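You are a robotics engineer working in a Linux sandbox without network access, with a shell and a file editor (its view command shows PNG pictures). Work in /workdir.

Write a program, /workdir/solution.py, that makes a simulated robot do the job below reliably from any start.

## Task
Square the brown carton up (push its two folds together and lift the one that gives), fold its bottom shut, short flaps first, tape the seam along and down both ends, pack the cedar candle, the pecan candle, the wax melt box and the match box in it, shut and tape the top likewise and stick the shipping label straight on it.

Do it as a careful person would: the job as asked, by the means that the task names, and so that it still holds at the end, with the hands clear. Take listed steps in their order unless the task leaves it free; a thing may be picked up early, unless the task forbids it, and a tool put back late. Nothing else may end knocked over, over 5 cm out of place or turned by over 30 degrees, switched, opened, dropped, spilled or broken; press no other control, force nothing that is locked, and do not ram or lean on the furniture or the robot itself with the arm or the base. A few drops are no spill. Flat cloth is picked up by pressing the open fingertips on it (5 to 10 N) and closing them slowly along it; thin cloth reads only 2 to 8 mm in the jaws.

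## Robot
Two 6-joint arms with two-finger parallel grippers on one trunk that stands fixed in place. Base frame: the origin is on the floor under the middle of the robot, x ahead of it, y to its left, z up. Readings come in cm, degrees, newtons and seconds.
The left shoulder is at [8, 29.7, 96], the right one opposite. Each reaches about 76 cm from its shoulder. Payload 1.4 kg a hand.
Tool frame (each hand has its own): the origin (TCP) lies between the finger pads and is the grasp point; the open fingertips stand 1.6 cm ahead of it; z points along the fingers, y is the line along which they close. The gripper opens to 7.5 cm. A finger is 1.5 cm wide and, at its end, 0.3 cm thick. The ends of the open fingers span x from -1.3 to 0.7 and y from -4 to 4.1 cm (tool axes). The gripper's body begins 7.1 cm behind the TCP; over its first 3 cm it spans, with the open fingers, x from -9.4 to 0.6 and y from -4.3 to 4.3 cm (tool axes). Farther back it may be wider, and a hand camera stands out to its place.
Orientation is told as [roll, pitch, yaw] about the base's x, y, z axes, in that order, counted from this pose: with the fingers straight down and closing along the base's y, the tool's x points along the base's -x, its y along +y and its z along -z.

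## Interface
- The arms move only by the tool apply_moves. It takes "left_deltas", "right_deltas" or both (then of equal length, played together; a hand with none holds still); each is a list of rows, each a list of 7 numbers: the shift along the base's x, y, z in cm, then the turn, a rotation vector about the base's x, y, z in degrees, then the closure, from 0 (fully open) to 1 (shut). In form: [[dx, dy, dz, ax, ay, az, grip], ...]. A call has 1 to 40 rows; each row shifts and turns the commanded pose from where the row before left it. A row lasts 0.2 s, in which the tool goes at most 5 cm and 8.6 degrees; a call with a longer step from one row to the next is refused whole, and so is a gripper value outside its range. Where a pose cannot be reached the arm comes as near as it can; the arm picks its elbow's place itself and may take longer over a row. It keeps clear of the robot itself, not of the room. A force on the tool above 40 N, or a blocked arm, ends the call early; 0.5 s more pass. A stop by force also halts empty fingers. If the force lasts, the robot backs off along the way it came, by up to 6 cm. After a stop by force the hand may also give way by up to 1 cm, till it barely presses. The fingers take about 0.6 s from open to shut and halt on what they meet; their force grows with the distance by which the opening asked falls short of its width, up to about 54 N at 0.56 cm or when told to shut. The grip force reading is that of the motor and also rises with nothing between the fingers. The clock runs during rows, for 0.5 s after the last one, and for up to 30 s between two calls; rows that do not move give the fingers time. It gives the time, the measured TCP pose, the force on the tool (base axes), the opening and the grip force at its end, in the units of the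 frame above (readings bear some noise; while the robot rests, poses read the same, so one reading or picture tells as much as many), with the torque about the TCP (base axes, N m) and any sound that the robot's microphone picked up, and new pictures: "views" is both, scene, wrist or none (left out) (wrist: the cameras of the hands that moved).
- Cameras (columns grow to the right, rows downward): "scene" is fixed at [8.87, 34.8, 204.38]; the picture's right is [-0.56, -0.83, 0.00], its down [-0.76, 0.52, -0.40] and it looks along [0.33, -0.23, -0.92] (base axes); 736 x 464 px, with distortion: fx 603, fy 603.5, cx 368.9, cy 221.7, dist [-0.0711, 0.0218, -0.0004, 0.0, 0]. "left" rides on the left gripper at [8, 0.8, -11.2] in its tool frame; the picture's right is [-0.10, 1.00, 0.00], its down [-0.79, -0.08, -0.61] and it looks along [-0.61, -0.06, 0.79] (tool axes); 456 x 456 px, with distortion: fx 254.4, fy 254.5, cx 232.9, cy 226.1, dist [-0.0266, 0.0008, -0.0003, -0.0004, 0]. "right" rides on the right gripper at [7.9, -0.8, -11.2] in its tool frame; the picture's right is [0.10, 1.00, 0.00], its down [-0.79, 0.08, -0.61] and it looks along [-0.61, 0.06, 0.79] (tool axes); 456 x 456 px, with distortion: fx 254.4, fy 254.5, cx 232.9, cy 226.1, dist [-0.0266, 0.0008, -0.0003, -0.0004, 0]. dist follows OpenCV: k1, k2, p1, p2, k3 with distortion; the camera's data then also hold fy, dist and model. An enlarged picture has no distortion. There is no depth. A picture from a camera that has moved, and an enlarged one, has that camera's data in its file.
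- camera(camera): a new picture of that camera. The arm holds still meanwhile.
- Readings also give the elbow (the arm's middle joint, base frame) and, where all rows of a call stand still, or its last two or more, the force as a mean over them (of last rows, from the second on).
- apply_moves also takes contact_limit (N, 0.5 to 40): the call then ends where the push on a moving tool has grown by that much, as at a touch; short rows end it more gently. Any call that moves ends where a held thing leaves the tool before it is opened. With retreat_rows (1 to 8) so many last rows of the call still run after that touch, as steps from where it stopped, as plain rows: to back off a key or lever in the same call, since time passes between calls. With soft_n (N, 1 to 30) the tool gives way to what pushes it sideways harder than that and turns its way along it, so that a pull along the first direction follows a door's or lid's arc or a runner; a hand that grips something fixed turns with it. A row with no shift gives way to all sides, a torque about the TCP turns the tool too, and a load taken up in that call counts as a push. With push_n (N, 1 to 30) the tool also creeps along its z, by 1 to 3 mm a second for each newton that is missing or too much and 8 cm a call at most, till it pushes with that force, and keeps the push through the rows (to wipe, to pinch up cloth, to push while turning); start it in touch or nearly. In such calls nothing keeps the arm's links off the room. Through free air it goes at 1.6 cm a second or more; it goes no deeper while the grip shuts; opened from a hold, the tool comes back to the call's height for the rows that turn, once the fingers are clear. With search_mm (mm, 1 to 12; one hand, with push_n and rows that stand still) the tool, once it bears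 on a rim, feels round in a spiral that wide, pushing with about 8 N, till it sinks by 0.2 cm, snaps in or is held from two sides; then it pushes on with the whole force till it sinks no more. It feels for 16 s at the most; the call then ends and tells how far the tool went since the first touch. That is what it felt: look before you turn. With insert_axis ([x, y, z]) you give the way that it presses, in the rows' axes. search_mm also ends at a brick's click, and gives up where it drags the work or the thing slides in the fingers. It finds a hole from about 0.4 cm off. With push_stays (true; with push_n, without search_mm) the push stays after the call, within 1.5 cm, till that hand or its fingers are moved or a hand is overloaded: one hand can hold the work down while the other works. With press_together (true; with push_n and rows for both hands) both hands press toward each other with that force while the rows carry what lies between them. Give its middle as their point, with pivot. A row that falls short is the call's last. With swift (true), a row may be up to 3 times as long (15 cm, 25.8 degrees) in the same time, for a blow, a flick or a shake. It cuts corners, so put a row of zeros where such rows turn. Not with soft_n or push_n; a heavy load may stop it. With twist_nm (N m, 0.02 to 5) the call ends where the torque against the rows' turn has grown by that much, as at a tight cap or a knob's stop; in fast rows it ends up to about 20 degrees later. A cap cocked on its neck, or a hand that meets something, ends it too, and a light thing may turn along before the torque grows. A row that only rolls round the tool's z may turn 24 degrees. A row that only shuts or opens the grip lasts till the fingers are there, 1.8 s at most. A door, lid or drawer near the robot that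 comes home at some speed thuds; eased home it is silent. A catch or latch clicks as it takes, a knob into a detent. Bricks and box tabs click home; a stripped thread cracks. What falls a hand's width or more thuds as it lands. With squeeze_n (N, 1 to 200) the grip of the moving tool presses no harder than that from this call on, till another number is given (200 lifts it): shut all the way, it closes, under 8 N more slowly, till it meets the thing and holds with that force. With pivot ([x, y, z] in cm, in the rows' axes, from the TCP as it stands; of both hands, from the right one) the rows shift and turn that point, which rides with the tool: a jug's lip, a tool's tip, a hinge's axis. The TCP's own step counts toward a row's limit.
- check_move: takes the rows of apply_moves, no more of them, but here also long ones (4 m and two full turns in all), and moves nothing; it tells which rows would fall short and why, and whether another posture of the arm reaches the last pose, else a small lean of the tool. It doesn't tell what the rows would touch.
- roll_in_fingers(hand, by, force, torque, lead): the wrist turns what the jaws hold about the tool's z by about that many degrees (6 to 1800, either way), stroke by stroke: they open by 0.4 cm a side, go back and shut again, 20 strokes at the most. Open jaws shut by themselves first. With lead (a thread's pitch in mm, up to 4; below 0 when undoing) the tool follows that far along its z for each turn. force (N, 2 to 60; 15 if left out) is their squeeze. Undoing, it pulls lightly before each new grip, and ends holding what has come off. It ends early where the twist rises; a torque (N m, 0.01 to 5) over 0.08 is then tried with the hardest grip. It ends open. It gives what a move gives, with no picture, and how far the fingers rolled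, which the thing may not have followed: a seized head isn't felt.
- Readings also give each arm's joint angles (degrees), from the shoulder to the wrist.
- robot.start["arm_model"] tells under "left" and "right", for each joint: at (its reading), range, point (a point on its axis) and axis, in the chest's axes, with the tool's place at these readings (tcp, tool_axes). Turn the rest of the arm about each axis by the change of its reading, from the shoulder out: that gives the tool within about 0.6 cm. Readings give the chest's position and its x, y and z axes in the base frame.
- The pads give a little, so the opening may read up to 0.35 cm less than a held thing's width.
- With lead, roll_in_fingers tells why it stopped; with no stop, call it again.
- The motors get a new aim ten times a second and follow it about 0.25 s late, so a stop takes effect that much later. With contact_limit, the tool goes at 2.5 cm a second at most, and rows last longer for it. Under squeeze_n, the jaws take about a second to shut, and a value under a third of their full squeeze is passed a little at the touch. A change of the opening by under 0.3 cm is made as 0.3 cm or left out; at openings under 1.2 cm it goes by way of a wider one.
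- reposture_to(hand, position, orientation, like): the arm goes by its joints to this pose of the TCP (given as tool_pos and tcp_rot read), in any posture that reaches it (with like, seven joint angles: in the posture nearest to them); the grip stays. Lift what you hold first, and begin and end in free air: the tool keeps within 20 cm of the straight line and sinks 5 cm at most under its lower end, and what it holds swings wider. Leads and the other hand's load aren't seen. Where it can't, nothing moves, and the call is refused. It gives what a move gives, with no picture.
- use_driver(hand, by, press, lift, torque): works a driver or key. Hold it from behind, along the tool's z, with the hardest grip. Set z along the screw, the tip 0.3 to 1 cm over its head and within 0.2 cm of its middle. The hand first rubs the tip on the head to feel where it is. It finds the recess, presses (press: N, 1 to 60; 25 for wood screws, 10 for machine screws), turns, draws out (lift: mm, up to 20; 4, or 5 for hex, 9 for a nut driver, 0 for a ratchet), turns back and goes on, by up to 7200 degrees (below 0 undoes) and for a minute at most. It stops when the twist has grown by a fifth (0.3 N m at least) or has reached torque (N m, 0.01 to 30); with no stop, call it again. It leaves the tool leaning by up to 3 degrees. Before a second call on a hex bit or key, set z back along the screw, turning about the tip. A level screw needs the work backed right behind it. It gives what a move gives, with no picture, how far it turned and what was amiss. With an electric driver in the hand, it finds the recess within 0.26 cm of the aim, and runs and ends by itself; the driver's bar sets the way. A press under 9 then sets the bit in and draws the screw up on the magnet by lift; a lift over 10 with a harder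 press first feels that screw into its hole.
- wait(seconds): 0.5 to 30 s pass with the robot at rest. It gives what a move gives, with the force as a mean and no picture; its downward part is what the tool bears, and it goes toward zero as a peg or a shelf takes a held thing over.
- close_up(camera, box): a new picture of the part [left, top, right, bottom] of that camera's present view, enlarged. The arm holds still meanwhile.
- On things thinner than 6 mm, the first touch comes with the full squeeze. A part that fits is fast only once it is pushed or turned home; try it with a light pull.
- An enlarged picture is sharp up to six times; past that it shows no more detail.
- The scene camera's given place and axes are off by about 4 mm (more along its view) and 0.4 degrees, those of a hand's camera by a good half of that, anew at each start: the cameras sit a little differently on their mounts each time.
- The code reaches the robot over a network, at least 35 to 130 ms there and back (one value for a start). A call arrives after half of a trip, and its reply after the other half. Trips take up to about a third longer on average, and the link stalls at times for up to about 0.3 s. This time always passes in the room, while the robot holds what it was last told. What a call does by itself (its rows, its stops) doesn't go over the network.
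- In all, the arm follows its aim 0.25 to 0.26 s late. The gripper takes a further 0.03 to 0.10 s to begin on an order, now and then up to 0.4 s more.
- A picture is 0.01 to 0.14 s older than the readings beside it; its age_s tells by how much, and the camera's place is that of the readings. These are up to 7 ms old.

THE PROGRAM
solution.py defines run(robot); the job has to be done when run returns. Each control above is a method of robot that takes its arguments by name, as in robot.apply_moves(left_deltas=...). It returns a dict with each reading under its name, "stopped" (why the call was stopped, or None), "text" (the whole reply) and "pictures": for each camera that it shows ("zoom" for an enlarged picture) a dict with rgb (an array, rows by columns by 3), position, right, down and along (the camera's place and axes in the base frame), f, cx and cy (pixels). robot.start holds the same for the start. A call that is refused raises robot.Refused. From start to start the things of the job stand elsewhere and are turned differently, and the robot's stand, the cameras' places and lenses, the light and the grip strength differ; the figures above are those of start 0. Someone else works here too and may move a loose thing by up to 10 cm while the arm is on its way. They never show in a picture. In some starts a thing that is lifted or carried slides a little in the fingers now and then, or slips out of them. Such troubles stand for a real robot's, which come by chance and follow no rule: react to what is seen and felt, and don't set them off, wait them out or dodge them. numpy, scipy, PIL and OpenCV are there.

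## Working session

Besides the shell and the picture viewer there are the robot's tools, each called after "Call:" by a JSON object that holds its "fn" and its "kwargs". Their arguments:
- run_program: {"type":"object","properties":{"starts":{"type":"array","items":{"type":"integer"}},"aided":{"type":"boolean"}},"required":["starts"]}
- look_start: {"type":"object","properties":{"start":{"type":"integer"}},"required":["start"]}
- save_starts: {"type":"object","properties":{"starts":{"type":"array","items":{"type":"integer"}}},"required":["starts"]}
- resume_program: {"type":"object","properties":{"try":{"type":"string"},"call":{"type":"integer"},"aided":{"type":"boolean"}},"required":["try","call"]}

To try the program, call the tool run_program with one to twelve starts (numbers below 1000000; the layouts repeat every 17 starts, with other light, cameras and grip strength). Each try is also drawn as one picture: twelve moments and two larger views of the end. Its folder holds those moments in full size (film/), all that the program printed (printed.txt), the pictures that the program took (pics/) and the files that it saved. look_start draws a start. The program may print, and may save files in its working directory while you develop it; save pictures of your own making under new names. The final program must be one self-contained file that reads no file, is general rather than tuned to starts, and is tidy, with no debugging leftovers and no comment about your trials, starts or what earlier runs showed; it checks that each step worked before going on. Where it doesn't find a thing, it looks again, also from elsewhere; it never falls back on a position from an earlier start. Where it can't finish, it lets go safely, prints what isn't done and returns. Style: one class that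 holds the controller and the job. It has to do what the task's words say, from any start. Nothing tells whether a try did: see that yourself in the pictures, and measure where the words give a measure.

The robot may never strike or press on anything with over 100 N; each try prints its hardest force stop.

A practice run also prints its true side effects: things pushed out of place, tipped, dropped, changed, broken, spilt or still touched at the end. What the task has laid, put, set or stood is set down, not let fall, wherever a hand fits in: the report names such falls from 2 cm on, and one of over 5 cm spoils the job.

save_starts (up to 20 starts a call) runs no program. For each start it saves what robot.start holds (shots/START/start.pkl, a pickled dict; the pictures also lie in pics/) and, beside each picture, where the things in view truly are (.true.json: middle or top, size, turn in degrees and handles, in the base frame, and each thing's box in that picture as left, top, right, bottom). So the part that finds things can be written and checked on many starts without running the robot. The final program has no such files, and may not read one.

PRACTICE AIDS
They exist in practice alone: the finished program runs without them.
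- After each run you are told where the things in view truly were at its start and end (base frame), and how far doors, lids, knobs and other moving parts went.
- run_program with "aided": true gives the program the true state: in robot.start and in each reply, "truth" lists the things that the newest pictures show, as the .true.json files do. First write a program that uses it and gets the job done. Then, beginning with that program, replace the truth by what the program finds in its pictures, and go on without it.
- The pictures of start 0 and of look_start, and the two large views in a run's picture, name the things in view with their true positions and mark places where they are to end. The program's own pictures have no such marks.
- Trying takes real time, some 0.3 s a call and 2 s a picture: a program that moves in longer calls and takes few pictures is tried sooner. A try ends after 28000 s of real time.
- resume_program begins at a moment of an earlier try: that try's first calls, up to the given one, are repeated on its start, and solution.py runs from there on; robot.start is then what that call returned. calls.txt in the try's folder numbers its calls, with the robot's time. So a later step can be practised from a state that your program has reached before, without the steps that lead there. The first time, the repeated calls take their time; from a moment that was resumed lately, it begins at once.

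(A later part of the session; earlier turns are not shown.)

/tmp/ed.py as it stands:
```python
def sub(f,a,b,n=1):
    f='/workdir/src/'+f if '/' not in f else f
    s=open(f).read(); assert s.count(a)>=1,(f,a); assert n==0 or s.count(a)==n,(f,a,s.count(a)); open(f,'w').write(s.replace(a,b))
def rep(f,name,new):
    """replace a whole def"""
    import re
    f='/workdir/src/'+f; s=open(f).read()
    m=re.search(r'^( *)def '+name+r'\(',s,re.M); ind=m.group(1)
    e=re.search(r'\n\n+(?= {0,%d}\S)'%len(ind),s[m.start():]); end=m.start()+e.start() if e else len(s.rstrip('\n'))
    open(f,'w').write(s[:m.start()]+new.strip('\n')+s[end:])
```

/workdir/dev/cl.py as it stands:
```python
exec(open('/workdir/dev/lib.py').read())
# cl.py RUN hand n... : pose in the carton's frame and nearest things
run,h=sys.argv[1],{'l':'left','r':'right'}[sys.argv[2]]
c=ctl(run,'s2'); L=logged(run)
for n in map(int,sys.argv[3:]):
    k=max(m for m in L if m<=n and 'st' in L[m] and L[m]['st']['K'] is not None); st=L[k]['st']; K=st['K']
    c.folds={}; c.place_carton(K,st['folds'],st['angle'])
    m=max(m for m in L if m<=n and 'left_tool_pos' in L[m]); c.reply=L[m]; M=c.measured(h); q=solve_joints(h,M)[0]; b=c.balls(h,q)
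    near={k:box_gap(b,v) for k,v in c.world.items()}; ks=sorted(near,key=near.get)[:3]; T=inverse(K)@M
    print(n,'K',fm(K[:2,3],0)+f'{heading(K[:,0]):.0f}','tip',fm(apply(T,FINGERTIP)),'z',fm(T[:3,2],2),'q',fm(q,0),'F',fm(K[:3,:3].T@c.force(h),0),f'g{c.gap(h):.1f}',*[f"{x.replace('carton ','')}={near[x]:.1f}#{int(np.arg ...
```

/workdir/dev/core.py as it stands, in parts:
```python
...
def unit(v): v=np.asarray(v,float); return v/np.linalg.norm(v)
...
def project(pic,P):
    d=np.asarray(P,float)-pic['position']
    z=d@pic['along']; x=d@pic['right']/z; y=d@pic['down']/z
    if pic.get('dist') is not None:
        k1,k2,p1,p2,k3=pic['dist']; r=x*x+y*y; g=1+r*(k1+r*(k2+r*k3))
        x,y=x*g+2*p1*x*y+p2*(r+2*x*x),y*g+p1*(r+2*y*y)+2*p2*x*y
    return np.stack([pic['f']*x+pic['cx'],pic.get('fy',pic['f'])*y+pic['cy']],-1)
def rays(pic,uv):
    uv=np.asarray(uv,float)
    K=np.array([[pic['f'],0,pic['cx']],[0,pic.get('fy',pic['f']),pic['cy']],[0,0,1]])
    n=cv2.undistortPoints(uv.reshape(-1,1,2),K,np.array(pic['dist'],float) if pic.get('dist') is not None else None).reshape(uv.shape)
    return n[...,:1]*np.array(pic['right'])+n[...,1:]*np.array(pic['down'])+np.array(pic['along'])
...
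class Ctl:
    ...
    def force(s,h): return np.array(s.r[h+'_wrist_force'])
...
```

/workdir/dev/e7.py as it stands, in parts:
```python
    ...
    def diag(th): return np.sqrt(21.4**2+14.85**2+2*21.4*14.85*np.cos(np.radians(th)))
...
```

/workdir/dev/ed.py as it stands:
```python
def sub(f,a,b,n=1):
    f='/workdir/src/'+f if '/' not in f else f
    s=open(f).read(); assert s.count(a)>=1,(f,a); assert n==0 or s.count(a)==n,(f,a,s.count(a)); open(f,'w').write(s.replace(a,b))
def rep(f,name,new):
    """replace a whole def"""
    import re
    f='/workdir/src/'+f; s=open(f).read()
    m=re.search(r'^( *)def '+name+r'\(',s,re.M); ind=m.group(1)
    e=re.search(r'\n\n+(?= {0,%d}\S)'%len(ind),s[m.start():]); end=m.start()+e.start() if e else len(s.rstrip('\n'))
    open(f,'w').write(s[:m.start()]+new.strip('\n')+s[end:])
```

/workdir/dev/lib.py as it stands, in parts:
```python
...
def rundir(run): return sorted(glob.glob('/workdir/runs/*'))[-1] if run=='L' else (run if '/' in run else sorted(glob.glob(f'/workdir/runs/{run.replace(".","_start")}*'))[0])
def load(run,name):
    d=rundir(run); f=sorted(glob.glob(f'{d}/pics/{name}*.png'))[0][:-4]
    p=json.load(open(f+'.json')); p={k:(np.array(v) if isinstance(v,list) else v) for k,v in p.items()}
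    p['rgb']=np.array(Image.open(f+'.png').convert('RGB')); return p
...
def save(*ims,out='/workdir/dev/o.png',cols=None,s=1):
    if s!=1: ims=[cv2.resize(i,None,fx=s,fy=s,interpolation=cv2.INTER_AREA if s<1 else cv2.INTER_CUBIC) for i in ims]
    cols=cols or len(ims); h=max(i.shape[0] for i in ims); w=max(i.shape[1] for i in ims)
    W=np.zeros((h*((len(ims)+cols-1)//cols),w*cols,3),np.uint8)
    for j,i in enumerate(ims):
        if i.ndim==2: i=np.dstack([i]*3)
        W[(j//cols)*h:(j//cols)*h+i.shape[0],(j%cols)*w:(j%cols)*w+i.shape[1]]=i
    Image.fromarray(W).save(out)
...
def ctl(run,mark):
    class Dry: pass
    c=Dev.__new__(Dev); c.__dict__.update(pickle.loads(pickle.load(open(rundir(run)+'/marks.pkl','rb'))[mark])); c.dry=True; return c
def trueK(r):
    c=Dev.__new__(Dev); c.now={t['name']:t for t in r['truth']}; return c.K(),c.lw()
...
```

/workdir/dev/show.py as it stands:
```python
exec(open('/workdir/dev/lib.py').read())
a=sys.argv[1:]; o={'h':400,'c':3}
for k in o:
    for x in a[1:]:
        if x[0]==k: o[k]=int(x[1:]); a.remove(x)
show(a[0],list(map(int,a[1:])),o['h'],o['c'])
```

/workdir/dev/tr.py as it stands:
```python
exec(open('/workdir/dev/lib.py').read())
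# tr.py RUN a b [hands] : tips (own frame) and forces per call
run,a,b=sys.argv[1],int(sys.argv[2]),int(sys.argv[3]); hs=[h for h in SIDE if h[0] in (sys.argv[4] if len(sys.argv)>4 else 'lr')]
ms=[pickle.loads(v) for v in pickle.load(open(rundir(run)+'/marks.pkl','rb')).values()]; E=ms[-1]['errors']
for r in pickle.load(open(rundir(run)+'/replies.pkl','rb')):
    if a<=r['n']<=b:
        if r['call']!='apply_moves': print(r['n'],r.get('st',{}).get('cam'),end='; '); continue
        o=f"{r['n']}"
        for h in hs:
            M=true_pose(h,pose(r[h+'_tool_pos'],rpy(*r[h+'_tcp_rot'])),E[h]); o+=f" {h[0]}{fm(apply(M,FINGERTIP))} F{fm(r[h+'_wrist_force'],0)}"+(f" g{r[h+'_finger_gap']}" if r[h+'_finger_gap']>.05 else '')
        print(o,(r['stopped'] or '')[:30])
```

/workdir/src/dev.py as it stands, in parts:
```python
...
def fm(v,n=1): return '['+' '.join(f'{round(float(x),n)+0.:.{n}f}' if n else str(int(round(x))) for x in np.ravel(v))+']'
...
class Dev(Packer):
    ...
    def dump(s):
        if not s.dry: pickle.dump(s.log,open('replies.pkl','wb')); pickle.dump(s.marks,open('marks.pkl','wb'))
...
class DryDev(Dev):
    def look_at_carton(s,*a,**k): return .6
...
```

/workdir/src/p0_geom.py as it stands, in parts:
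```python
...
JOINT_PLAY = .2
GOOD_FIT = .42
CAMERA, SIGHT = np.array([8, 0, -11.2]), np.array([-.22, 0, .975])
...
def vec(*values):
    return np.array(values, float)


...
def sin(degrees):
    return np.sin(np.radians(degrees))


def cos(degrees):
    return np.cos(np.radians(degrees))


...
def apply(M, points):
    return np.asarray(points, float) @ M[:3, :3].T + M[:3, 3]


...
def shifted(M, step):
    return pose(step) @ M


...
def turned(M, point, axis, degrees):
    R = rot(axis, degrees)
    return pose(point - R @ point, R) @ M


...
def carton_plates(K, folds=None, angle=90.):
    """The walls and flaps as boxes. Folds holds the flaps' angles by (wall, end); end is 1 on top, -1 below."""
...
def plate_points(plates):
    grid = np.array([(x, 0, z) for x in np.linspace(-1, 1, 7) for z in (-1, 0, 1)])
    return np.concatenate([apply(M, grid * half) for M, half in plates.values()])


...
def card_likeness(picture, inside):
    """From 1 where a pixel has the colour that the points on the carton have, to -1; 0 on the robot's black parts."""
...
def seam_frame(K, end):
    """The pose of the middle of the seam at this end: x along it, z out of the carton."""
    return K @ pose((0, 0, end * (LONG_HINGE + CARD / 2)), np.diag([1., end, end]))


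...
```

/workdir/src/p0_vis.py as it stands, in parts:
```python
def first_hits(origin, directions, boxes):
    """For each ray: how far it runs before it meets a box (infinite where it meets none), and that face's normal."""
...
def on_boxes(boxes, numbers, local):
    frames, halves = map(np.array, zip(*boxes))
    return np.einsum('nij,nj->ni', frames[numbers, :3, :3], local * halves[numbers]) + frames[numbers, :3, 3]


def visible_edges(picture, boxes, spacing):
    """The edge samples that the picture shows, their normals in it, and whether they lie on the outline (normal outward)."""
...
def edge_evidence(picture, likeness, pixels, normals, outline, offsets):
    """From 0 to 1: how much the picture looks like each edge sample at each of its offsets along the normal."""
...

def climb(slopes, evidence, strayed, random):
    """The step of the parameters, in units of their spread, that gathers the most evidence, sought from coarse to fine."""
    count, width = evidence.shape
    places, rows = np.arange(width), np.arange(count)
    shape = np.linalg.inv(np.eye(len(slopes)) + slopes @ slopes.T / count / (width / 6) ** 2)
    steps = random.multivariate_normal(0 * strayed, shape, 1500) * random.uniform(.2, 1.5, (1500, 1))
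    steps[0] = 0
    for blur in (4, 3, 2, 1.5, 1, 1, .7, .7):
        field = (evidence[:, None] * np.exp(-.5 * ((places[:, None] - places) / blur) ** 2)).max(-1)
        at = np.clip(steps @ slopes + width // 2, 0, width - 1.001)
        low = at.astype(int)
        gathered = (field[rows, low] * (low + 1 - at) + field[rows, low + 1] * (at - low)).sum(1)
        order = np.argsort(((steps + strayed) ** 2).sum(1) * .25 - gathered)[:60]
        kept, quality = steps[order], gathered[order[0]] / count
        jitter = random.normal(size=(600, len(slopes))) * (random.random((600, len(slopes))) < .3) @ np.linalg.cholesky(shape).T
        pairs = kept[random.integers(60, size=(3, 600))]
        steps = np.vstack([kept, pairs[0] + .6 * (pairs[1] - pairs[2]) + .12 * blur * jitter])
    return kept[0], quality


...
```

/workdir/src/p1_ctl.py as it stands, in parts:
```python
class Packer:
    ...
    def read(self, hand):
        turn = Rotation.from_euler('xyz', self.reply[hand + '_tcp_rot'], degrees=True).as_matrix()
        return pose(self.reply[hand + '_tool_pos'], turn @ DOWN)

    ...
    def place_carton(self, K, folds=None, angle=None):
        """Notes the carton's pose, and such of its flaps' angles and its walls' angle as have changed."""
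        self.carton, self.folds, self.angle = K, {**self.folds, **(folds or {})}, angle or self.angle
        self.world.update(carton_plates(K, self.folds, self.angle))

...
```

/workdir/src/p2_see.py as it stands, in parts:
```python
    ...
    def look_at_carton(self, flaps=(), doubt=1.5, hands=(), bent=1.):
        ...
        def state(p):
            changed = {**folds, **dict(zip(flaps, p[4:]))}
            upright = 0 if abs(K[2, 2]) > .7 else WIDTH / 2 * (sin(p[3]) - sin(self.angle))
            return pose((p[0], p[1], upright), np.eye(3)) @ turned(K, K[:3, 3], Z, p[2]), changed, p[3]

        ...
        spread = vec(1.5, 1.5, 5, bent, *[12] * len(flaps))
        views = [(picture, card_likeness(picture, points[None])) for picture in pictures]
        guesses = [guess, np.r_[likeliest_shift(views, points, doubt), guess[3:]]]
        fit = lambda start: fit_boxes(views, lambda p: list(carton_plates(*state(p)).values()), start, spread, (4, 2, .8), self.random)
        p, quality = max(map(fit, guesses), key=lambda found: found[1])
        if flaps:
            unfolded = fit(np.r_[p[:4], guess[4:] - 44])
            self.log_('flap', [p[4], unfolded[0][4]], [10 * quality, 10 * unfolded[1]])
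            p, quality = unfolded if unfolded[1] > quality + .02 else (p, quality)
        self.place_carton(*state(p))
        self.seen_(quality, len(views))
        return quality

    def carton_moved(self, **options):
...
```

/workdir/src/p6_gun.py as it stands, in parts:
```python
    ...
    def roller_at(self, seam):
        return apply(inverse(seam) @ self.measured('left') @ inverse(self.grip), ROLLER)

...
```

```bash
cd /workdir; python3 dev/cl.py 080.118 l $(seq 380 392); python3 dev/show.py 080.118 357 374 397 h450; grep -aho 'saw q0\.[0-9]*' runs/080*/log.txt | sort | uniq -c | awk '{printf "%s:%s ",$3,$1}'
```

```text
380 K [41 1]47 tip [4.7 -3.0 13.8] z [0.26 -0.37 -0.89] q [-45 28 67 63 16 86] F [1 -3 1] g0.0 front 1=4.2#2 left 1=5.7#1 left shoulder=5.8#58
381 K [41 1]47 tip [4.4 -3.3 7.8] z [0.26 -0.40 -0.88] q [-45 30 79 48 16 85] F [2 1 1] g0.0 front 1=3.0#29 right 1=3.2#36 back 1=3.3#30
382 K [41 1]47 tip [4.1 -3.2 2.9] z [0.27 -0.41 -0.87] q [-46 34 85 37 17 85] F [1 0 1] g0.0 right 1=2.0#39 front 1=2.4#38 back 1=2.6#41
383 K [41 1]47 tip [3.7 -4.8 -1.8] z [0.31 -0.47 -0.83] q [-47 41 88 23 20 85] F [0 0 1] g0.0 left 1=0.7#47 back 1=1.0#42 right 1=1.2#42
384 K [41 1]47 tip [4.9 -3.3 -3.7] z [0.38 -0.38 -0.85] q [-47 45 86 27 24 87] F [0 3 1] g0.0 right 1=0.4#48 back 1=0.4#50 left -1=0.6#0
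385 K [41 1]47 tip [5.0 -3.5 -3.7] z [0.38 -0.38 -0.85] q [-47 45 86 27 24 87] F [0 3 1] g0.0 back 1=0.4#50 right 1=0.5#48 left -1=0.6#0
386 K [41 1]47 tip [5.0 -3.5 -3.6] z [0.38 -0.37 -0.85] q [-47 45 85 27 24 87] F [0 3 0] g0.0 right 1=0.5#48 back 1=0.6#50 left 1=0.7#47
387 K [41 1]47 tip [5.3 -0.9 -2.9] z [0.39 -0.20 -0.90] q [-47 45 80 44 24 88] F [0 2 1] g0.0 right 1=0.6#48 left 1=0.7#47 front 1=0.9#48
388 K [41 1]47 tip [5.2 -0.9 -3.2] z [0.39 -0.22 -0.89] q [-47 45 81 42 24 87] F [0 -1 3] g0.0 right 1=0.4#48 left 1=0.8#47 front 1=1.1#48
389 K [41 1]47 tip [5.1 -0.8 -3.2] z [0.40 -0.24 -0.88] q [-47 44 83 39 24 87] F [-1 -5 2] g0.0 right 1=0.3#48 back 1=0.7#42 left 1=0.9#47
390 K [41 1]47 tip [5.1 -0.6 -3.3] z [0.39 -0.24 -0.89] q [-47 44 84 39 24 87] F [-1 -3 6] g4.2 right 1=0.3#48 left -1=0.5#0 back 1=0.5#42
391 K [41 1]47 tip [5.1 -0.3 -3.1] z [0.39 -0.20 -0.90] q [-47 45 81 43 24 87] F [1 2 0] g2.1 right 1=0.4#48 left 1=0.8#47 back 1=0.9#42
392 K [41 1]47 tip [5.6 -0.7 15.8] z [0.31 -0.13 -0.94] q [-45 37 46 89 18 89] F [0 -1 -1] g0.0 left shoulder=5.1#58 left 1=6.0#1 front 1=7.1#2
q0.16:1 q0.17:1 q0.20:2 q0.23:2 q0.24:2 q0.28:1 q0.29:1 q0.31:9 q0.32:4 q0.33:5 q0.34:16 q0.35:10 q0.36:12 q0.37:24 q0.38:28 q0.39:40 q0.40:44 q0.41:35 q0.42:39 q0.43:39 q0.44:33 q0.45:33 q0.46:33 q0.47:40 q0.48:35 q0.49:33 q0.50:24 q0.51:35 q0.52:23 q0.53:19 q0.54:16 q0.55:11 q0.56:16 q0.57:21 q0.58:16 q0.59:9 q0.60:19 q0.61:5 q0.62:11 q0.63:11 q0.64:8 q0.65:8 q0.66:10 q0.67:5 q0.68:6 q0.69:4 q0.70:10 q0.71:5 q0.73:6 q0.74:3 q0.75:2 q0.76:2 q0.77:2 q0.78:2 q0.79:3 q0.84:1 q0.85:2 q0.86:1 q0.87:1 q0.88:1 q0.89:1 q0.90:1 
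```

View /workdir/dev/o.png

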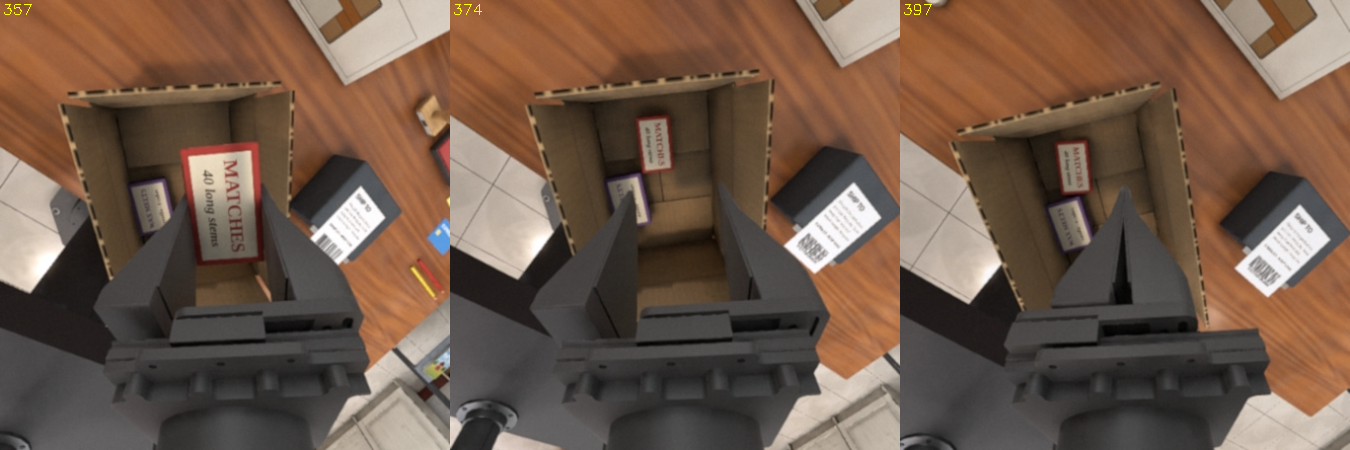

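```bash
cd /workdir; grep -a -B7 -A5 '@e1' runs/080_start102/log.txt | grep -av heard | cut -c1-230; echo =====; sed -n '/@s2/,/@s3/p' runs/080_start105/log.txt | grep -av '^$' | cut -c1-200; echo ====; grep -a -B30 -A3 '@e1' runs/080_start107/log.txt | grep -av 'heard rip$' | cut -c1-200
```

```text
#710 saw q0.47/1 lb104 lt81 rt84 err[0.1 -0.9 0.1]-0,-0 | lb90
<tape: [] 1.0> <hold: [51] -1.0> 
attempt>tape_shut>lay_strip>hold_flaps>holding

@e1=711 t1463 Could not tape the top: no room to hold the flaps down.
<grip: [0 0 0] 9.6> #721 saw q0.45/1 lb104 lt81 rt84 err[0.1 -0.9 0.1]-0,0 | 
<work on the carton: [47.0 -1.0 81.3]41 2.5> <hold the carton: [0] 0.5> <pinch: [32 60 60 40 0 0] > #726 saw q0.45/1 lb104 lt81 rt84 err[0.1 -0.9 0.1]-0,0 | bb90 lb90 lt90 K[45.0 -1.3 81.2]
#735 saw q0.46/1 lb104 lt81 rt84 err[0.1 -0.9 0.1]0,0 | fb90 K[47.1 -0.1 81.2] x41
<gun: [30.1 52.2 78.9]-42 11.2> <hold: [44] 2.4> #746 saw q0.45/1 lb104 lt81 rt84 err[0.1 -0.9 0.1]0,0 | bb90
=====
@s2=40 t68 edge 34.5 board [70.0 8.6] 30 bench [52 4] gun[0.0 0.4]-0 wax[0.0 0.2]-1 mat[-0.1 0.2]-1 ced[-0.1 0.3] pec[-0.1 0.3] shi[-0.7 0.2]1 False
<reach the folds: [0] 0.9> <stances: [10 -27 30 15] 1.2 0.9> #45 saw q0.68/3  err[-0.4 0.2 -0.1]-0,-0 | K[46.7 3.5 76.6]
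<open the carton: [45.5 1.6 76.0]-3 2.5> <45: [14] 35.2 8.6> <45: [19] 35.2 8.8> <45: [23] 35.1 8.7> #64 saw q0.78/1  err[-0.5 0.2 -0.1]-0,-1 | K[46.5 2.2 76.6]
attempt>square_up
@e1=64 t116 Could not square the carton up: the carton does not open.
#68 saw q0.79/1  err[-0.5 0.2 0.0]0,-1 | K[46.5 2.2 76.5]
<reach the folds: [0] 0.9> <stances: [10 -27 30 15] 1.2 0.9> #73 saw q0.71/3  err[-0.5 0.2 -0.1]-0,-0 | K[46.5 2.2 76.6]
<open the carton: [45.5 1.6 76.0]-2 2.5> <45: [14] 35.2 8.8> <45: [19] 35.1 9.0> <45: [23] 35.1 9.1> #91 saw q0.78/1  err[-0.5 0.2 -0.1]0,-1 | K[46.3 1.3 76.6] x86
attempt>square_up
@e2=91 t168 Could not square the carton up: the carton does not open.
#95 saw q0.77/1  err[-0.5 0.2 0.0]0,-1 | K[46.3 1.3 76.5]
<reach the folds: [0] 0.8> <stances: [10 -27 30 5] 1.2 0.8> #100 saw q0.71/3  err[-0.5 0.1 -0.1]0,-0 | K[46.3 1.3 76.6]
<open the carton: [45.5 1.6 76.0]-2 2.5> <45: [14] 32.9 10.6> #117 saw q0.58/1  err[-0.4 0.1 0.0]-0,0 | w77 K[46.0 -1.0 83.5] x94
#122 saw q0.60/1  err[-0.4 0.2 0.0]-0,0 | w88 K[46.0 -1.5 83.6]
@s3=122 t233 <work on the carton: [47.0 -1.0 88.4]41 2.5> <hold the carton: [0] 0.5> <pinch: [32 60 60 32 30 30] > #127 saw q0.62/1  err[-0.5 0.1 0.0]-0,0 | K[46.0 -1.4 83.6]
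====
  #228 NOTE heard snap
#235 saw q0.70/1  err[0.8 0.2 0.0]-0,0 | K[45.7 -1.3 88.4]
<tape: [] 1.0> <hold: [32] 2.1> #239 saw q0.69/1  err[0.8 0.2 0.0]-0,0 | K[45.6 -1.3 88.4]
<hold: [32] 2.1> #243 saw q0.69/1  err[0.8 0.2 0.0]0,0 | K[45.6 -1.1 88.4]
<grip: [0 3 -1] 8.0>   #249 NOTE heard rip, rip
  #253 NOTE heard rip, rip
<: [] 1.0 -1.0>   #256 NOTE heard snap
  #265 NOTE heard snap
#272 saw q0.68/1  err[0.8 0.2 0.0]-0,0 | fb90 rb92 K[45.3 -1.1 88.4] x42
<tape: [] 0.6> <hold: [50] 1.7> #276 saw q0.66/1  err[0.8 0.2 0.0]-0,0 | 
<hold: [50] 1.7> #280 saw q0.67/1  err[0.8 0.1 0.0]-0,0 | K[45.3 -1.0 88.4]
<: [] 1.0 -1.0>   #293 NOTE heard snap, rip
  #303 NOTE heard snap
#310 saw q0.67/1  err[0.8 0.1 0.1]0,0 | K[44.9 -0.9 88.4] x43
<tape: [] 0.6> 
attempt>tape_shut

@e1=311 t654 Could not tape the bottom: the tape does not lie on the seam.
<grip: [0 -4 1] 9.6> #321 saw q0.66/1  err[0.8 0.1 0.1]-0,0 | 
<work on the carton: [47.0 -1.0 88.4]41 2.5> <gun: [42.8 52.6 78.9]-41 10.3> <hold: [44] 2.4> #330 saw q0.66/1  err[0.8 0.1 0.1]-0,0 | lb97
<hold: [44] 2.4> #334 saw q0.67/1  err[0.8 0.1 0.0]-0,0 | 
```

```bash
cd /workdir; python3 dev/show.py 080.107 236 273 311 365 h330 c4; python3 dev/tr.py 080.105 45 63;  cat > /tmp/a.py <<'E'
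exec(open('/workdir/dev/lib.py').read())
run='080.107'; c=ctl(run,'s4'); L={r['n']:r for r in pickle.load(open(rundir(run)+'/replies.pkl','rb'))}
for n0,n1 in ((243,262),(280,298),(334,352)):
    S=seam_frame(L[n0]['st']['K'],-1); c.grip=L[min(n for n in L if n>n1 and 'st' in L[n])]['st']['grip']; o=[]
    for n in range(n0+4,n1):
        if 'left_tool_pos' in L[n]:
            c.reply=L[n]; o.append(f"{n}{fm(c.roller_at(S))}{fm((S[:3,:3].T@c.force('left'))[::2],0)}{L[n].get('heard','')}")
    print(*o)
E
python3 /tmp/a.py
```

```text
45 right; 46 l[48.3 22.4 79.5] F[0 0 1] r[44.9 -15.1 79.6] F[0 0 1] 
47 l[48.0 22.4 76.1] F[-1 0 3] r[44.7 -15.1 76.2] F[-4 -3 10] 
48 l[48.0 22.4 76.1] F[-1 1 5] r[44.7 -15.1 76.4] F[1 0 -1] 
49 l[48.0 22.4 76.1] F[0 1 5] r[44.5 -15.2 76.4] F[1 0 0] 
50 l[48.0 22.4 76.1] F[-1 1 5] r[44.2 -15.3 76.4] F[1 -1 -1] 
51 l[48.0 22.4 76.1] F[-1 1 5] r[44.1 -15.3 76.6] F[1 0 -1] 
52 l[48.0 22.4 76.1] F[-1 1 3] r[44.0 -15.4 76.6] F[1 0 -1] 
53 l[48.0 22.4 76.1] F[-1 1 5] r[44.0 -15.3 76.7] F[0 0 -2] 
54 l[47.2 19.7 76.2] F[-1 5 0] r[44.0 -15.8 76.6] F[1 -2 -1] 
55 l[47.1 19.7 76.1] F[-2 5 4] r[43.9 -15.3 80.8] F[-1 -6 -2] 
56 l[47.1 19.5 76.2] F[0 10 5] r[43.9 -15.0 81.0] F[-1 -12 0] 
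57 l[47.1 19.8 76.1] F[-2 6 4] r[44.0 -14.2 84.6] F[-1 -13 2] 
58 l[47.0 19.4 76.2] F[1 16 4] r[45.3 -14.8 81.4] F[-1 -16 3] 
59 l[47.1 19.8 76.1] F[0 6 4] r[44.3 -14.1 84.8] F[-1 -13 0] 
60 l[46.9 19.3 76.2] F[4 20 6] r[46.2 -14.7 81.0] F[-1 -20 3] 
61 l[47.1 19.8 76.1] F[0 6 5] r[44.4 -14.1 84.7] F[-1 -14 1] 
62 l[47.3 20.0 76.0] F[2 2 6] r[44.5 -15.6 78.0] F[0 -3 1] 
63 l[46.0 20.9 81.0] F[-2 -1 0] r[44.4 -14.9 84.6] F[1 1 0] 
247[-13.6 -0.3 -5.3][0 -5] 248[-11.1 -0.1 -4.9][-4 -4] 249[-10.9 0.3 -3.1][-5 -6]rip, rip 250[-11.0 0.0 -0.9][-5 -6]rip 251[-10.7 -0.3 1.0][-3 -4] 252[-8.9 -0.5 1.6][-1 -6] 253[-7.6 0.1 1.4][-2 1]rip, rip 254[-4.7 1.2 1.1][-2 -1] 255[-0.5 0.9 1.0][-1 3] 256[3.5 0.6 0.9][-2 0]snap 257[7.1 0.2 0.9][-4 0]rip 258[11.2 -0.4 0.9][2 -1]rip 259[13.5 -0.4 0.1][-4 -5] 260[11.9 0.2 0.3][2 -3] 261[12.1 0.2 0.2][4 -2]
284[-13.6 -0.2 -5.1][-1 -4] 285[-11.0 -0.2 -4.8][-6 -4]rip 286[-10.9 0.3 -3.3][-6 -6]rip 287[-11.0 0.0 -0.9][-4 -8] 288[-10.7 -0.4 1.0][-1 -5] 289[-8.8 -0.8 1.7][-1 -5]rip 290[-7.8 -0.1 1.4][-2 2]rip 291[-4.7 1.1 1.2][-1 -1] 292[-0.4 0.8 1.0][-2 0] 293[3.7 0.4 0.9][-4 0]snap, rip 294[7.0 0.0 0.8][-3 1]rip 295[10.7 -0.3 0.9][-5 -2]rip 296[13.5 -0.5 -0.1][-5 -6] 297[11.9 0.1 0.4][3 -2]
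339[-13.6 -0.1 -6.1][-1 -5] 340[-11.2 -0.1 -5.8][-5 -4] 341[-11.1 0.3 -3.4][-7 -6]rip 342[-11.3 -0.1 -0.7][-4 -5]rip 343[-10.8 -0.3 0.9][-3 -5] 344[-9.0 -0.8 1.9][-1 -5] 345[-7.8 0.1 1.2][-1 1]rip, rip 346[-4.7 0.8 1.0][-1 1]rip 347[-0.8 0.6 0.9][-1 0]rip, rip, rip 348[3.6 0.4 0.9][-2 0]rip, rip 349[6.9 0.1 0.9][-3 0]rip 350[10.5 -0.4 0.9][-4 -1]rip 351[13.1 -0.3 -0.2][-3 -5]
```

View /workdir/dev/o.png

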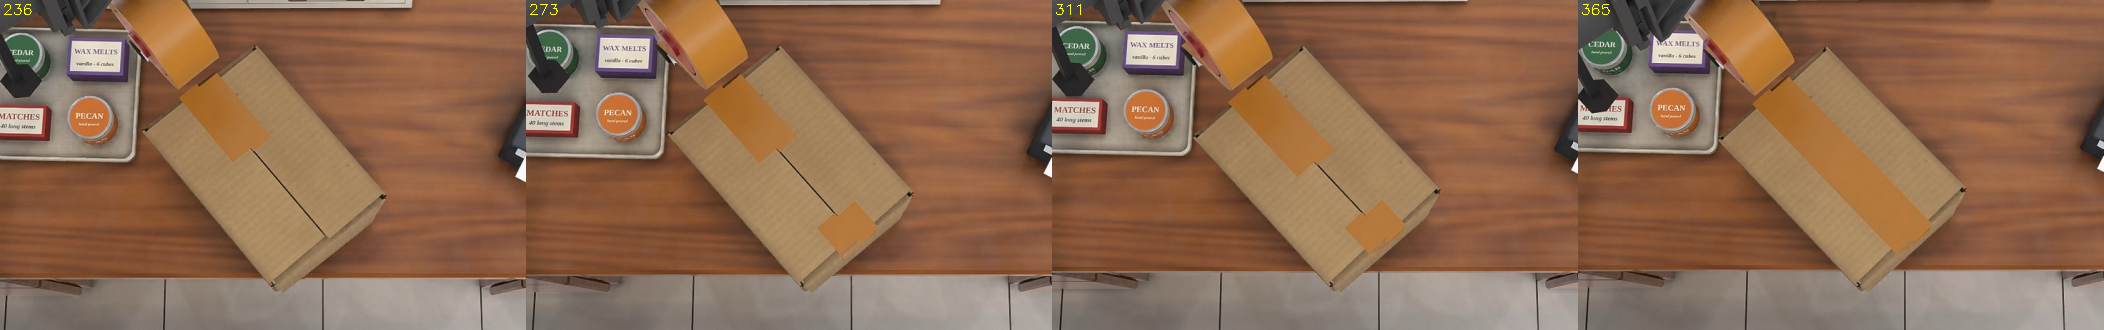

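```bash
cd /workdir; cat > dev/strips.py <<'E'
exec(open('/workdir/dev/lib.py').read())
for d in sorted(glob.glob(f'/workdir/runs/{sys.argv[1]}_*')):
    c=ctl(d,'s2'); R=pickle.load(open(d+'/replies.pkl','rb')); st=None; o=[]; on=False
    for i,r in enumerate(R):
        if 'st' in r: st=r['st']; continue
        if st is None or st['K'] is None or 'left_tool_pos' not in r or not 1.5<r['left_finger_gap']<2.6: continue
        nx=next((x for x in R[i:] if 'st' in x),None)
        if nx is None or nx['st']['grip'] is None: continue
        c.grip=nx['st']['grip']; c.reply=r; S=seam_frame(st['K'],np.sign(st['K'][2,2])); p=c.roller_at(S)
        if abs(p[1])<2.5 and -12.5<p[0]<-10 and -2<p[2]<2: on=True
        if on:
            if p[2]>0: o.append(f"{fm(p)[1:-1]} F{c.force('left')[2]:.0f}{'r'*r.get('heard','').count('rip')}{'S'*r.get('heard','').count('snap')}|")
            if p[0]>2: print(d[-3:],*o); o=[]; on=False
E
python3 dev/strips.py 080
```

```text
102 -10.7 -0.4 1.0 F-6| -9.1 -0.7 1.9 F-4| -7.7 0.0 1.4 F1r| -4.9 0.9 1.1 F2r| -1.2 0.8 1.0 F2rr| -0.8 0.4 1.0 F2r| 3.5 0.1 1.0 F1rr|
102 -10.9 -0.5 1.1 F-5| -8.7 -0.9 2.0 F-4| -7.6 -0.5 1.4 F2r| -4.6 0.8 1.2 F2rr| -1.1 0.8 1.1 F2rr| 3.4 0.3 1.1 F2rr|
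105 -10.3 -0.4 1.3 F-6| -8.8 -0.9 2.1 F-5| -7.6 0.1 1.1 F1r| -4.6 1.1 0.9 F0r| -0.8 0.7 0.8 F0rrr| 4.0 0.2 0.7 F-0r|
105 -10.5 -0.4 1.1 F-6| -8.7 -0.5 1.6 F-5| -7.8 0.1 1.3 F-2rr| -5.0 0.8 1.0 F2r| -4.6 0.5 1.0 F1| -0.5 0.3 0.8 F2rrr| 4.2 -0.2 0.8 F0r|
106 -10.6 -0.4 1.1 F-7| -9.2 -0.9 2.0 F-2r| -8.0 0.0 1.5 F1r| -5.0 0.9 1.2 F-0r| -0.8 0.7 1.1 F0| 3.4 0.3 1.1 F-0rS|
106 -11.0 -0.3 0.8 F-5| -9.2 -0.7 1.7 F-6| -8.0 -0.1 1.5 F2r| -4.7 0.8 1.3 F0r| -1.1 0.8 1.1 F-0| -0.7 0.4 1.1 F1r| 3.5 0.0 1.1 F2rr|
106 -11.0 -0.5 1.1 F-5| -8.8 -0.9 2.1 F-4| -7.8 -0.2 1.4 F0r| -4.9 0.8 1.2 F1rr| -0.9 0.7 1.1 F2rr| 3.4 0.3 1.1 F2r|
107 -10.7 -0.5 1.0 F-4| -8.9 -0.7 1.6 F-6| -7.7 -0.1 1.4 F1rr| -4.8 1.0 1.1 F-1| -0.5 0.7 1.0 F3| 3.5 0.5 0.9 F-0S|
107 -10.7 -0.4 1.0 F-5| -8.8 -0.8 1.7 F-5r| -7.8 -0.1 1.4 F2r| -4.7 1.0 1.2 F-1| -0.4 0.7 1.0 F-0| 3.7 0.4 0.9 F-0rS|
107 -10.8 -0.3 0.9 F-5| -9.0 -0.8 1.9 F-5| -7.8 0.1 1.2 F1rr| -4.7 0.8 1.0 F1r| -0.8 0.6 0.9 F-0rrr| 3.6 0.4 0.9 F-0rr|
107 -10.5 -0.4 1.2 F-5| -8.8 -0.2 1.8 F-4| -7.7 0.2 1.2 F0r| -5.0 0.9 1.1 F2r| -4.6 0.5 1.0 F0| -0.5 0.3 0.9 F2rrr| 3.8 0.0 0.9 F0r|
108 -10.4 -0.3 0.8 F-5| -9.0 -0.5 1.5 F-4| -7.9 -0.2 1.1 F1rr| -4.9 1.0 0.9 F-0r| -0.8 0.7 0.8 F-1rrr| 4.0 0.0 0.7 F0r|
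108 -10.6 -0.4 0.9 F-7| -8.8 -0.9 1.6 F-5r| -8.0 -0.4 1.3 F1r| -5.0 0.7 1.0 F1r| -4.6 0.5 1.0 F2| -0.5 0.5 0.8 F3rrr| 4.0 0.3 0.7 F1r|
110 -11.0 -0.3 0.8 F-7| -9.3 -1.2 2.4 F-3| -8.1 -0.3 2.0 F4rr| -4.6 0.5 1.7 F4r| -1.1 0.9 1.4 F2rr| -0.9 0.6 1.4 F2| 3.6 0.2 1.3 F1rr|
114 -10.1 -0.3 1.1 F-6r| -8.9 -0.3 1.5 F-6| -8.0 0.2 0.8 F-2r| -4.9 1.1 0.7 F-0r| -0.8 0.5 0.7 F-1rrr| 3.9 -0.1 0.7 F-1rr|
114 -10.7 -0.6 0.9 F-6r| -9.1 -0.6 1.5 F-5| -8.2 -0.1 0.9 F0r| -5.1 0.7 0.8 F0rr| -0.8 0.6 0.7 F1rr| 3.5 0.1 0.8 F1rr|
118 -10.5 -0.2 0.8 F-6r| -9.0 -0.5 1.4 F-6| -7.9 -0.1 1.0 F2r| -5.0 1.2 0.7 F3r| -0.9 0.8 0.6 F0rrr| 3.7 0.3 0.6 F-1r|
118 -10.5 -0.3 1.0 F-6| -8.9 -0.2 1.4 F-5| -7.7 0.2 1.1 F0r| -4.9 0.9 0.8 F0r| -0.8 0.7 0.7 F1rrr| 3.7 0.0 0.6 F0r|
```

```bash
cd /workdir; for d in runs/07* runs/08*; do [ -f $d/log.txt ] && grep -ao '<stances: \[[^]]*\]\|<45: \[[0-9]*\] [0-9.]*' $d/log.txt | sed 's/<stances: /\n/; s/<45: //' | tr '\n' ' ' | sed "s|^|${d#runs/} |" | grep -a '\[' ; done | tail -42 | cut -c1-190
```

```text
078_start0  [30 -27 10 -5] [14] 32.3 
078_start1  [10 -22 10 -5] [14] 32.8 
078_start2  [20 -22 30 15] [14] 33.3 
078_start7  [10 -27 10 5] [14] 35.2 [19] 33.0 
080_start102  [30 -27 10 -5] [14] 32.6 
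080_start105  [10 -27 30 15] [14] 35.2 [19] 35.2 [23] 35.1  [10 -27 30 15] [14] 35.2 [19] 35.1 [23] 35.1  [10 -27 30 5] [14] 32.9 
080_start106  [10 -22 10 -13] [14] 32.7 
080_start107  [20 -27 10 5] [14] 33.9 
080_start108  [20 -27 20 -5] [14] 35.3 [19] 35.3 [23] 33.0 
080_start110  [10 -22 10 -13] [14] 32.7 
080_start112  [10 -27 10 -13] [14] 32.7 
080_start114  [10 -27 20 -13] [14] 32.7 
080_start116  [10 -22 10 -13] [14] 32.8 
080_start118  [30 -27 10 -5] [14] 32.8 
```

```bash
cd /workdir; cat > dev/mkset2.py <<'E'
exec(open('/workdir/dev/lib.py').read())
import re
out=[]
for d in sorted(glob.glob(f'/workdir/runs/{sys.argv[1]}_*')):
    R={r['n']:r for r in pickle.load(open(d+'/replies.pkl','rb'))}; txt=open(d+'/log.txt',errors='ignore').read()
    saws=[(int(m[0]),float(m[1]),int(m[2]),np.array(m[3].split(),float)) for m in re.findall(r'#(\d+) saw q([\d.]+)/(\d)[^\n]*?err\[([^\]]*)\]',txt)]
    off=np.median([s[3] for s in saws],0)
    for n,q,k,e in saws:
        rs=[R[m] for m in range(n-k+1,n+1)]
        if any('pic' not in r for r in rs): continue
        K,w=trueK(rs[0])
        if K is None or n<40: continue
        tf={(t['name'].split()[2],1 if 'top' in t['name'] else -1):t['now'] for t in rs[0]['truth'] if 'flap' in t['name']}
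        out.append(dict(run=d[-3:],n=n,q=q,pics=[r['pic'] for r in rs],st=rs[0]['st'],K=shifted(K,off),w=w,tf=tf,err=np.linalg.norm(e-off)))
pickle.dump(out,open(f'/workdir/dev/set{sys.argv[1]}.pkl','wb')); print(len(out))
e=np.array([o['err'] for o in out]); print([(o['run'],o['n'],o['q'],round(o['err'],1)) for o in out if o['err']>.7 and o['run'] not in('110','116')])
for r in sorted({o['run'] for o in out}): print(r,np.quantile([o['q'] for o in out if o['run']==r and o['err']<.7],(0,.1,.5,.9)))
E
python3 dev/mkset2.py 080; df -h /workdir | tail -1
```

```text
832
[('112', 391, 0.34, np.float64(0.7))]
102 [0.31 0.37 0.44 0.53]
105 [0.31 0.38 0.44 0.63]
106 [0.33 0.38 0.46 0.59]
107 [0.34 0.42 0.53 0.69]
108 [0.31 0.35 0.43 0.55]
110 [0.37 0.42 0.56 0.65]
112 [0.38 0.47 0.53 0.63]
114 [0.32 0.4  0.47 0.55]
116 [0.5  0.51 0.54 0.7 ]
118 [0.31 0.36 0.45 0.57]
/dev/vda        252G  3.0G   79G   4% /
```

```bash
cd /workdir; cat > dev/v1.py <<'E'
exec(open('/workdir/dev/lib.py').read())
S=pickle.load(open('/workdir/dev/set080.pkl','rb')); rng=np.random.default_rng(1)
def scores(views,boxes):
    o=[];e=[]
    for picture,likeness in views:
        numbers,local,normals,outline=visible_edges(picture,boxes,1.)
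        if len(numbers)<8: continue
        points=on_boxes(boxes,numbers,local); pixels=project(picture,points); scale=picture['f']/((points-picture['position'])@picture['along'])
        ev=edge_evidence(picture,likeness,pixels,normals,outline,np.maximum(.5,scale/30)[:,None]*np.arange(-10,11)).max(1)
        far=np.isinf(first_hits(picture['position'],unit(rays(picture,pixels+.7*scale[:,None]*normals)),boxes)[0])&outline
        at=lambda k: cv2.remap(likeness,*(pixels+k*scale[:,None]*normals).astype(np.float32).T[:,None],cv2.INTER_LINEAR)[0]
        o+=list(((at(-.6)-at(.6))/2)[far]); e+=list(ev[far])
    return np.mean(o),np.mean(e)
class C(Packer):
    def __init__(s,o):
        s.o=o; s.random=np.random.default_rng(0); s.world={}; s.P=[{**p,'rgb':cv2.imdecode(p['rgb'],1)} for p in o['pics']]
    def seen_(s,*a): pass
    def log_(s,*a): pass
    def picture(s,cam,points=None): return s.P[0] if cam=='scene' else s.lens(cam)
    def lens(s,h): return s.P[1+(h=='right')] if len(s.P)>1+(h=='right') else {**s.P[0],'along':-s.P[0]['along']}
    def placed(s,h,p): return p
res=[]
for o in [S[i] for i in rng.permutation(len(S))[:int(sys.argv[1])]]:
    if o['err']>.7: continue
    c=C(o); row=[]
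    for k in range(2):
        c.folds=o['st']['folds']; a=rng.uniform(0,360); d=rng.uniform(4,10)*k
        c.place_carton(shifted(turned(o['K'],o['K'][:3,3],Z,k*rng.uniform(-25,25)),d*vec(cos(a),sin(a),0)),angle=o['w'])
        q=c.look_at_carton(); P=carton_plates(c.carton,c.folds,c.angle); pts=plate_points(P)
        err=np.linalg.norm(apply(c.carton,np.diag((10,7,7)))-apply(o['K'],np.diag((10,7,7))),axis=1).max()
        res.append((err,q,*scores([(p,card_likeness(p,pts[None])) for p in c.P],list(P.values())),int(o['run']),o['n']))
res=np.array(res); np.save('/tmp/res.npy',res)
for name,m in (('good',res[:,0]<1),('bad',res[:,0]>2)):
    print(name,m.sum()); print(np.quantile(res[m,1:4],(0,.02,.1,.5,.9,.98,1),axis=0).T)
E
time OMP_NUM_THREADS=1 python3 dev/v1.py 90
```

```text
good 127
[[0.13 0.28 0.37 0.45 0.6  0.69 0.85]
 [0.52 0.57 0.67 0.81 0.91 0.94 0.99]
 [0.4  0.69 0.78 0.92 1.03 1.08 1.16]]
bad 49
[[ 0.06  0.07  0.09  0.14  0.24  0.27  0.27]
 [-0.11 -0.09  0.08  0.19  0.37  0.39  0.51]
 [ 0.06  0.09  0.16  0.32  0.46  0.5   0.54]]
real	1m56.607s
user	1m54.370s
sys	0m1.104s
```

```bash
cd /workdir; cat > /tmp/e.py <<'E'
exec(open('/workdir/dev/ed.py').read())
sub('p0_vis.py','''def climb(''','''def outline_match(views, boxes):
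    """Up to 1: how well the pictures show the thing just inside the boxes' outline, and something else just outside."""
    matches = []
    for picture, likeness in views:
        numbers, local, normals, outline = visible_edges(picture, boxes, 1.)
        if outline.any():
            points = on_boxes(boxes, numbers, local)
            pixels, step = project(picture, points), .6 * picture['f'] * normals / ((points - picture['position']) @ picture['along'])[:, None]
            inside, outside = (cv2.remap(likeness, *(pixels + way * step).astype(np.float32).T[:, None], cv2.INTER_LINEAR)[0] for way in (-1, 1))
            clear = np.isinf(first_hits(picture['position'], unit(rays(picture, pixels + step)), boxes)[0])
            matches.extend((inside - outside)[outline & clear] / 2)
    return np.mean(matches or 0)


def climb(''')
sub('p2_see.py','''        self.place_carton(*state(p))
        self.seen_(quality, len(views))
        return quality''','''        self.place_carton(*state(p))
        match = outline_match(views, list(carton_plates(*state(p)).values()))
        self.seen_(match, len(views))
        return match''')
sub('p2_see.py','''            p, quality = unfolded if unfolded[1] > quality + .02 else (p, quality)''','''            p = unfolded[0] if unfolded[1] > quality + .02 else p''')
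sub('p0_geom.py','GOOD_FIT = .42','GOOD_FIT, POOR_FIT = .58, .42')
E
python3 /tmp/e.py; cat > dev/v2.py <<'E'
src=open('/workdir/dev/v1.py').read(); exec(src[:src.index('res=[]')])
wide=lambda o: o['pics'][0]['f']<1500
S=[o for o in S if wide(o) and o['err']<.7]; print(len(S))
for o in [S[i] for i in rng.permutation(len(S))[:int(sys.argv[1])]]:
    c=C(o); c.folds=o['st']['folds']; a=rng.uniform(0,360); d=rng.uniform(7,10); t=rng.uniform(-30,30)
    c.place_carton(shifted(turned(o['K'],o['K'][:3,3],Z,t),d*vec(cos(a),sin(a),0)),angle=o['w'])
    q=c.look_at_carton(doubt=12)
    err=np.linalg.norm(apply(c.carton,np.diag((10,7,7)))-apply(o['K'],np.diag((10,7,7))),axis=1).max()
    print(f"{o['run']}#{o['n']} d{d:.0f} t{t:.0f} q{q:.2f} e{err:.1f}" if err>1 else f'{q:.2f}',end=' | ')
E
time OMP_NUM_THREADS=1 python3 dev/v2.py 70
```

```text
805
0.72 | 0.75 | 0.70 | 112#278 d8 t-9 q0.28 e9.6 | 0.90 | 0.68 | 0.29 | 0.78 | 0.80 | 0.86 | 107#612 d7 t1 q0.09 e9.4 | 0.73 | 0.96 | 0.89 | 108#760 d8 t6 q0.03 e7.5 | 0.66 | 0.93 | 0.90 | 0.72 | 0.66 | 110#206 d9 t23 q0.07 e13.7 | 0.78 | 0.68 | 0.73 | 0.54 | 0.71 | 0.82 | 0.86 | 0.91 | 0.41 | 0.70 | 0.65 | 0.91 | 118#765 d10 t18 q0.12 e10.2 | 0.59 | 118#98 d10 t-21 q0.16 e14.1 | 0.87 | 105#818 d10 t27 q-0.06 e9.4 | 0.74 | 0.81 | 0.73 | 105#444 d8 t14 q0.27 e13.8 | 0.91 | 0.52 | 0.85 | 0.79 | 0.67 | 0.82 | 0.80 | 0.58 | 105#419 d9 t7 q0.21 e9.9 | 0.71 | 107#109 d7 t6 q0.19 e5.3 | 0.90 | 0.60 | 0.46 | 0.79 | 0.91 | 0.62 | 0.93 | 0.89 | 105#136 d10 t24 q0.14 e19.0 | 0.42 | 0.77 | 0.79 | 0.86 | 0.48 | 0.90 | 0.92 | 0.95 | 
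real	0m44.156s
user	0m43.125s
sys	0m0.506s
```

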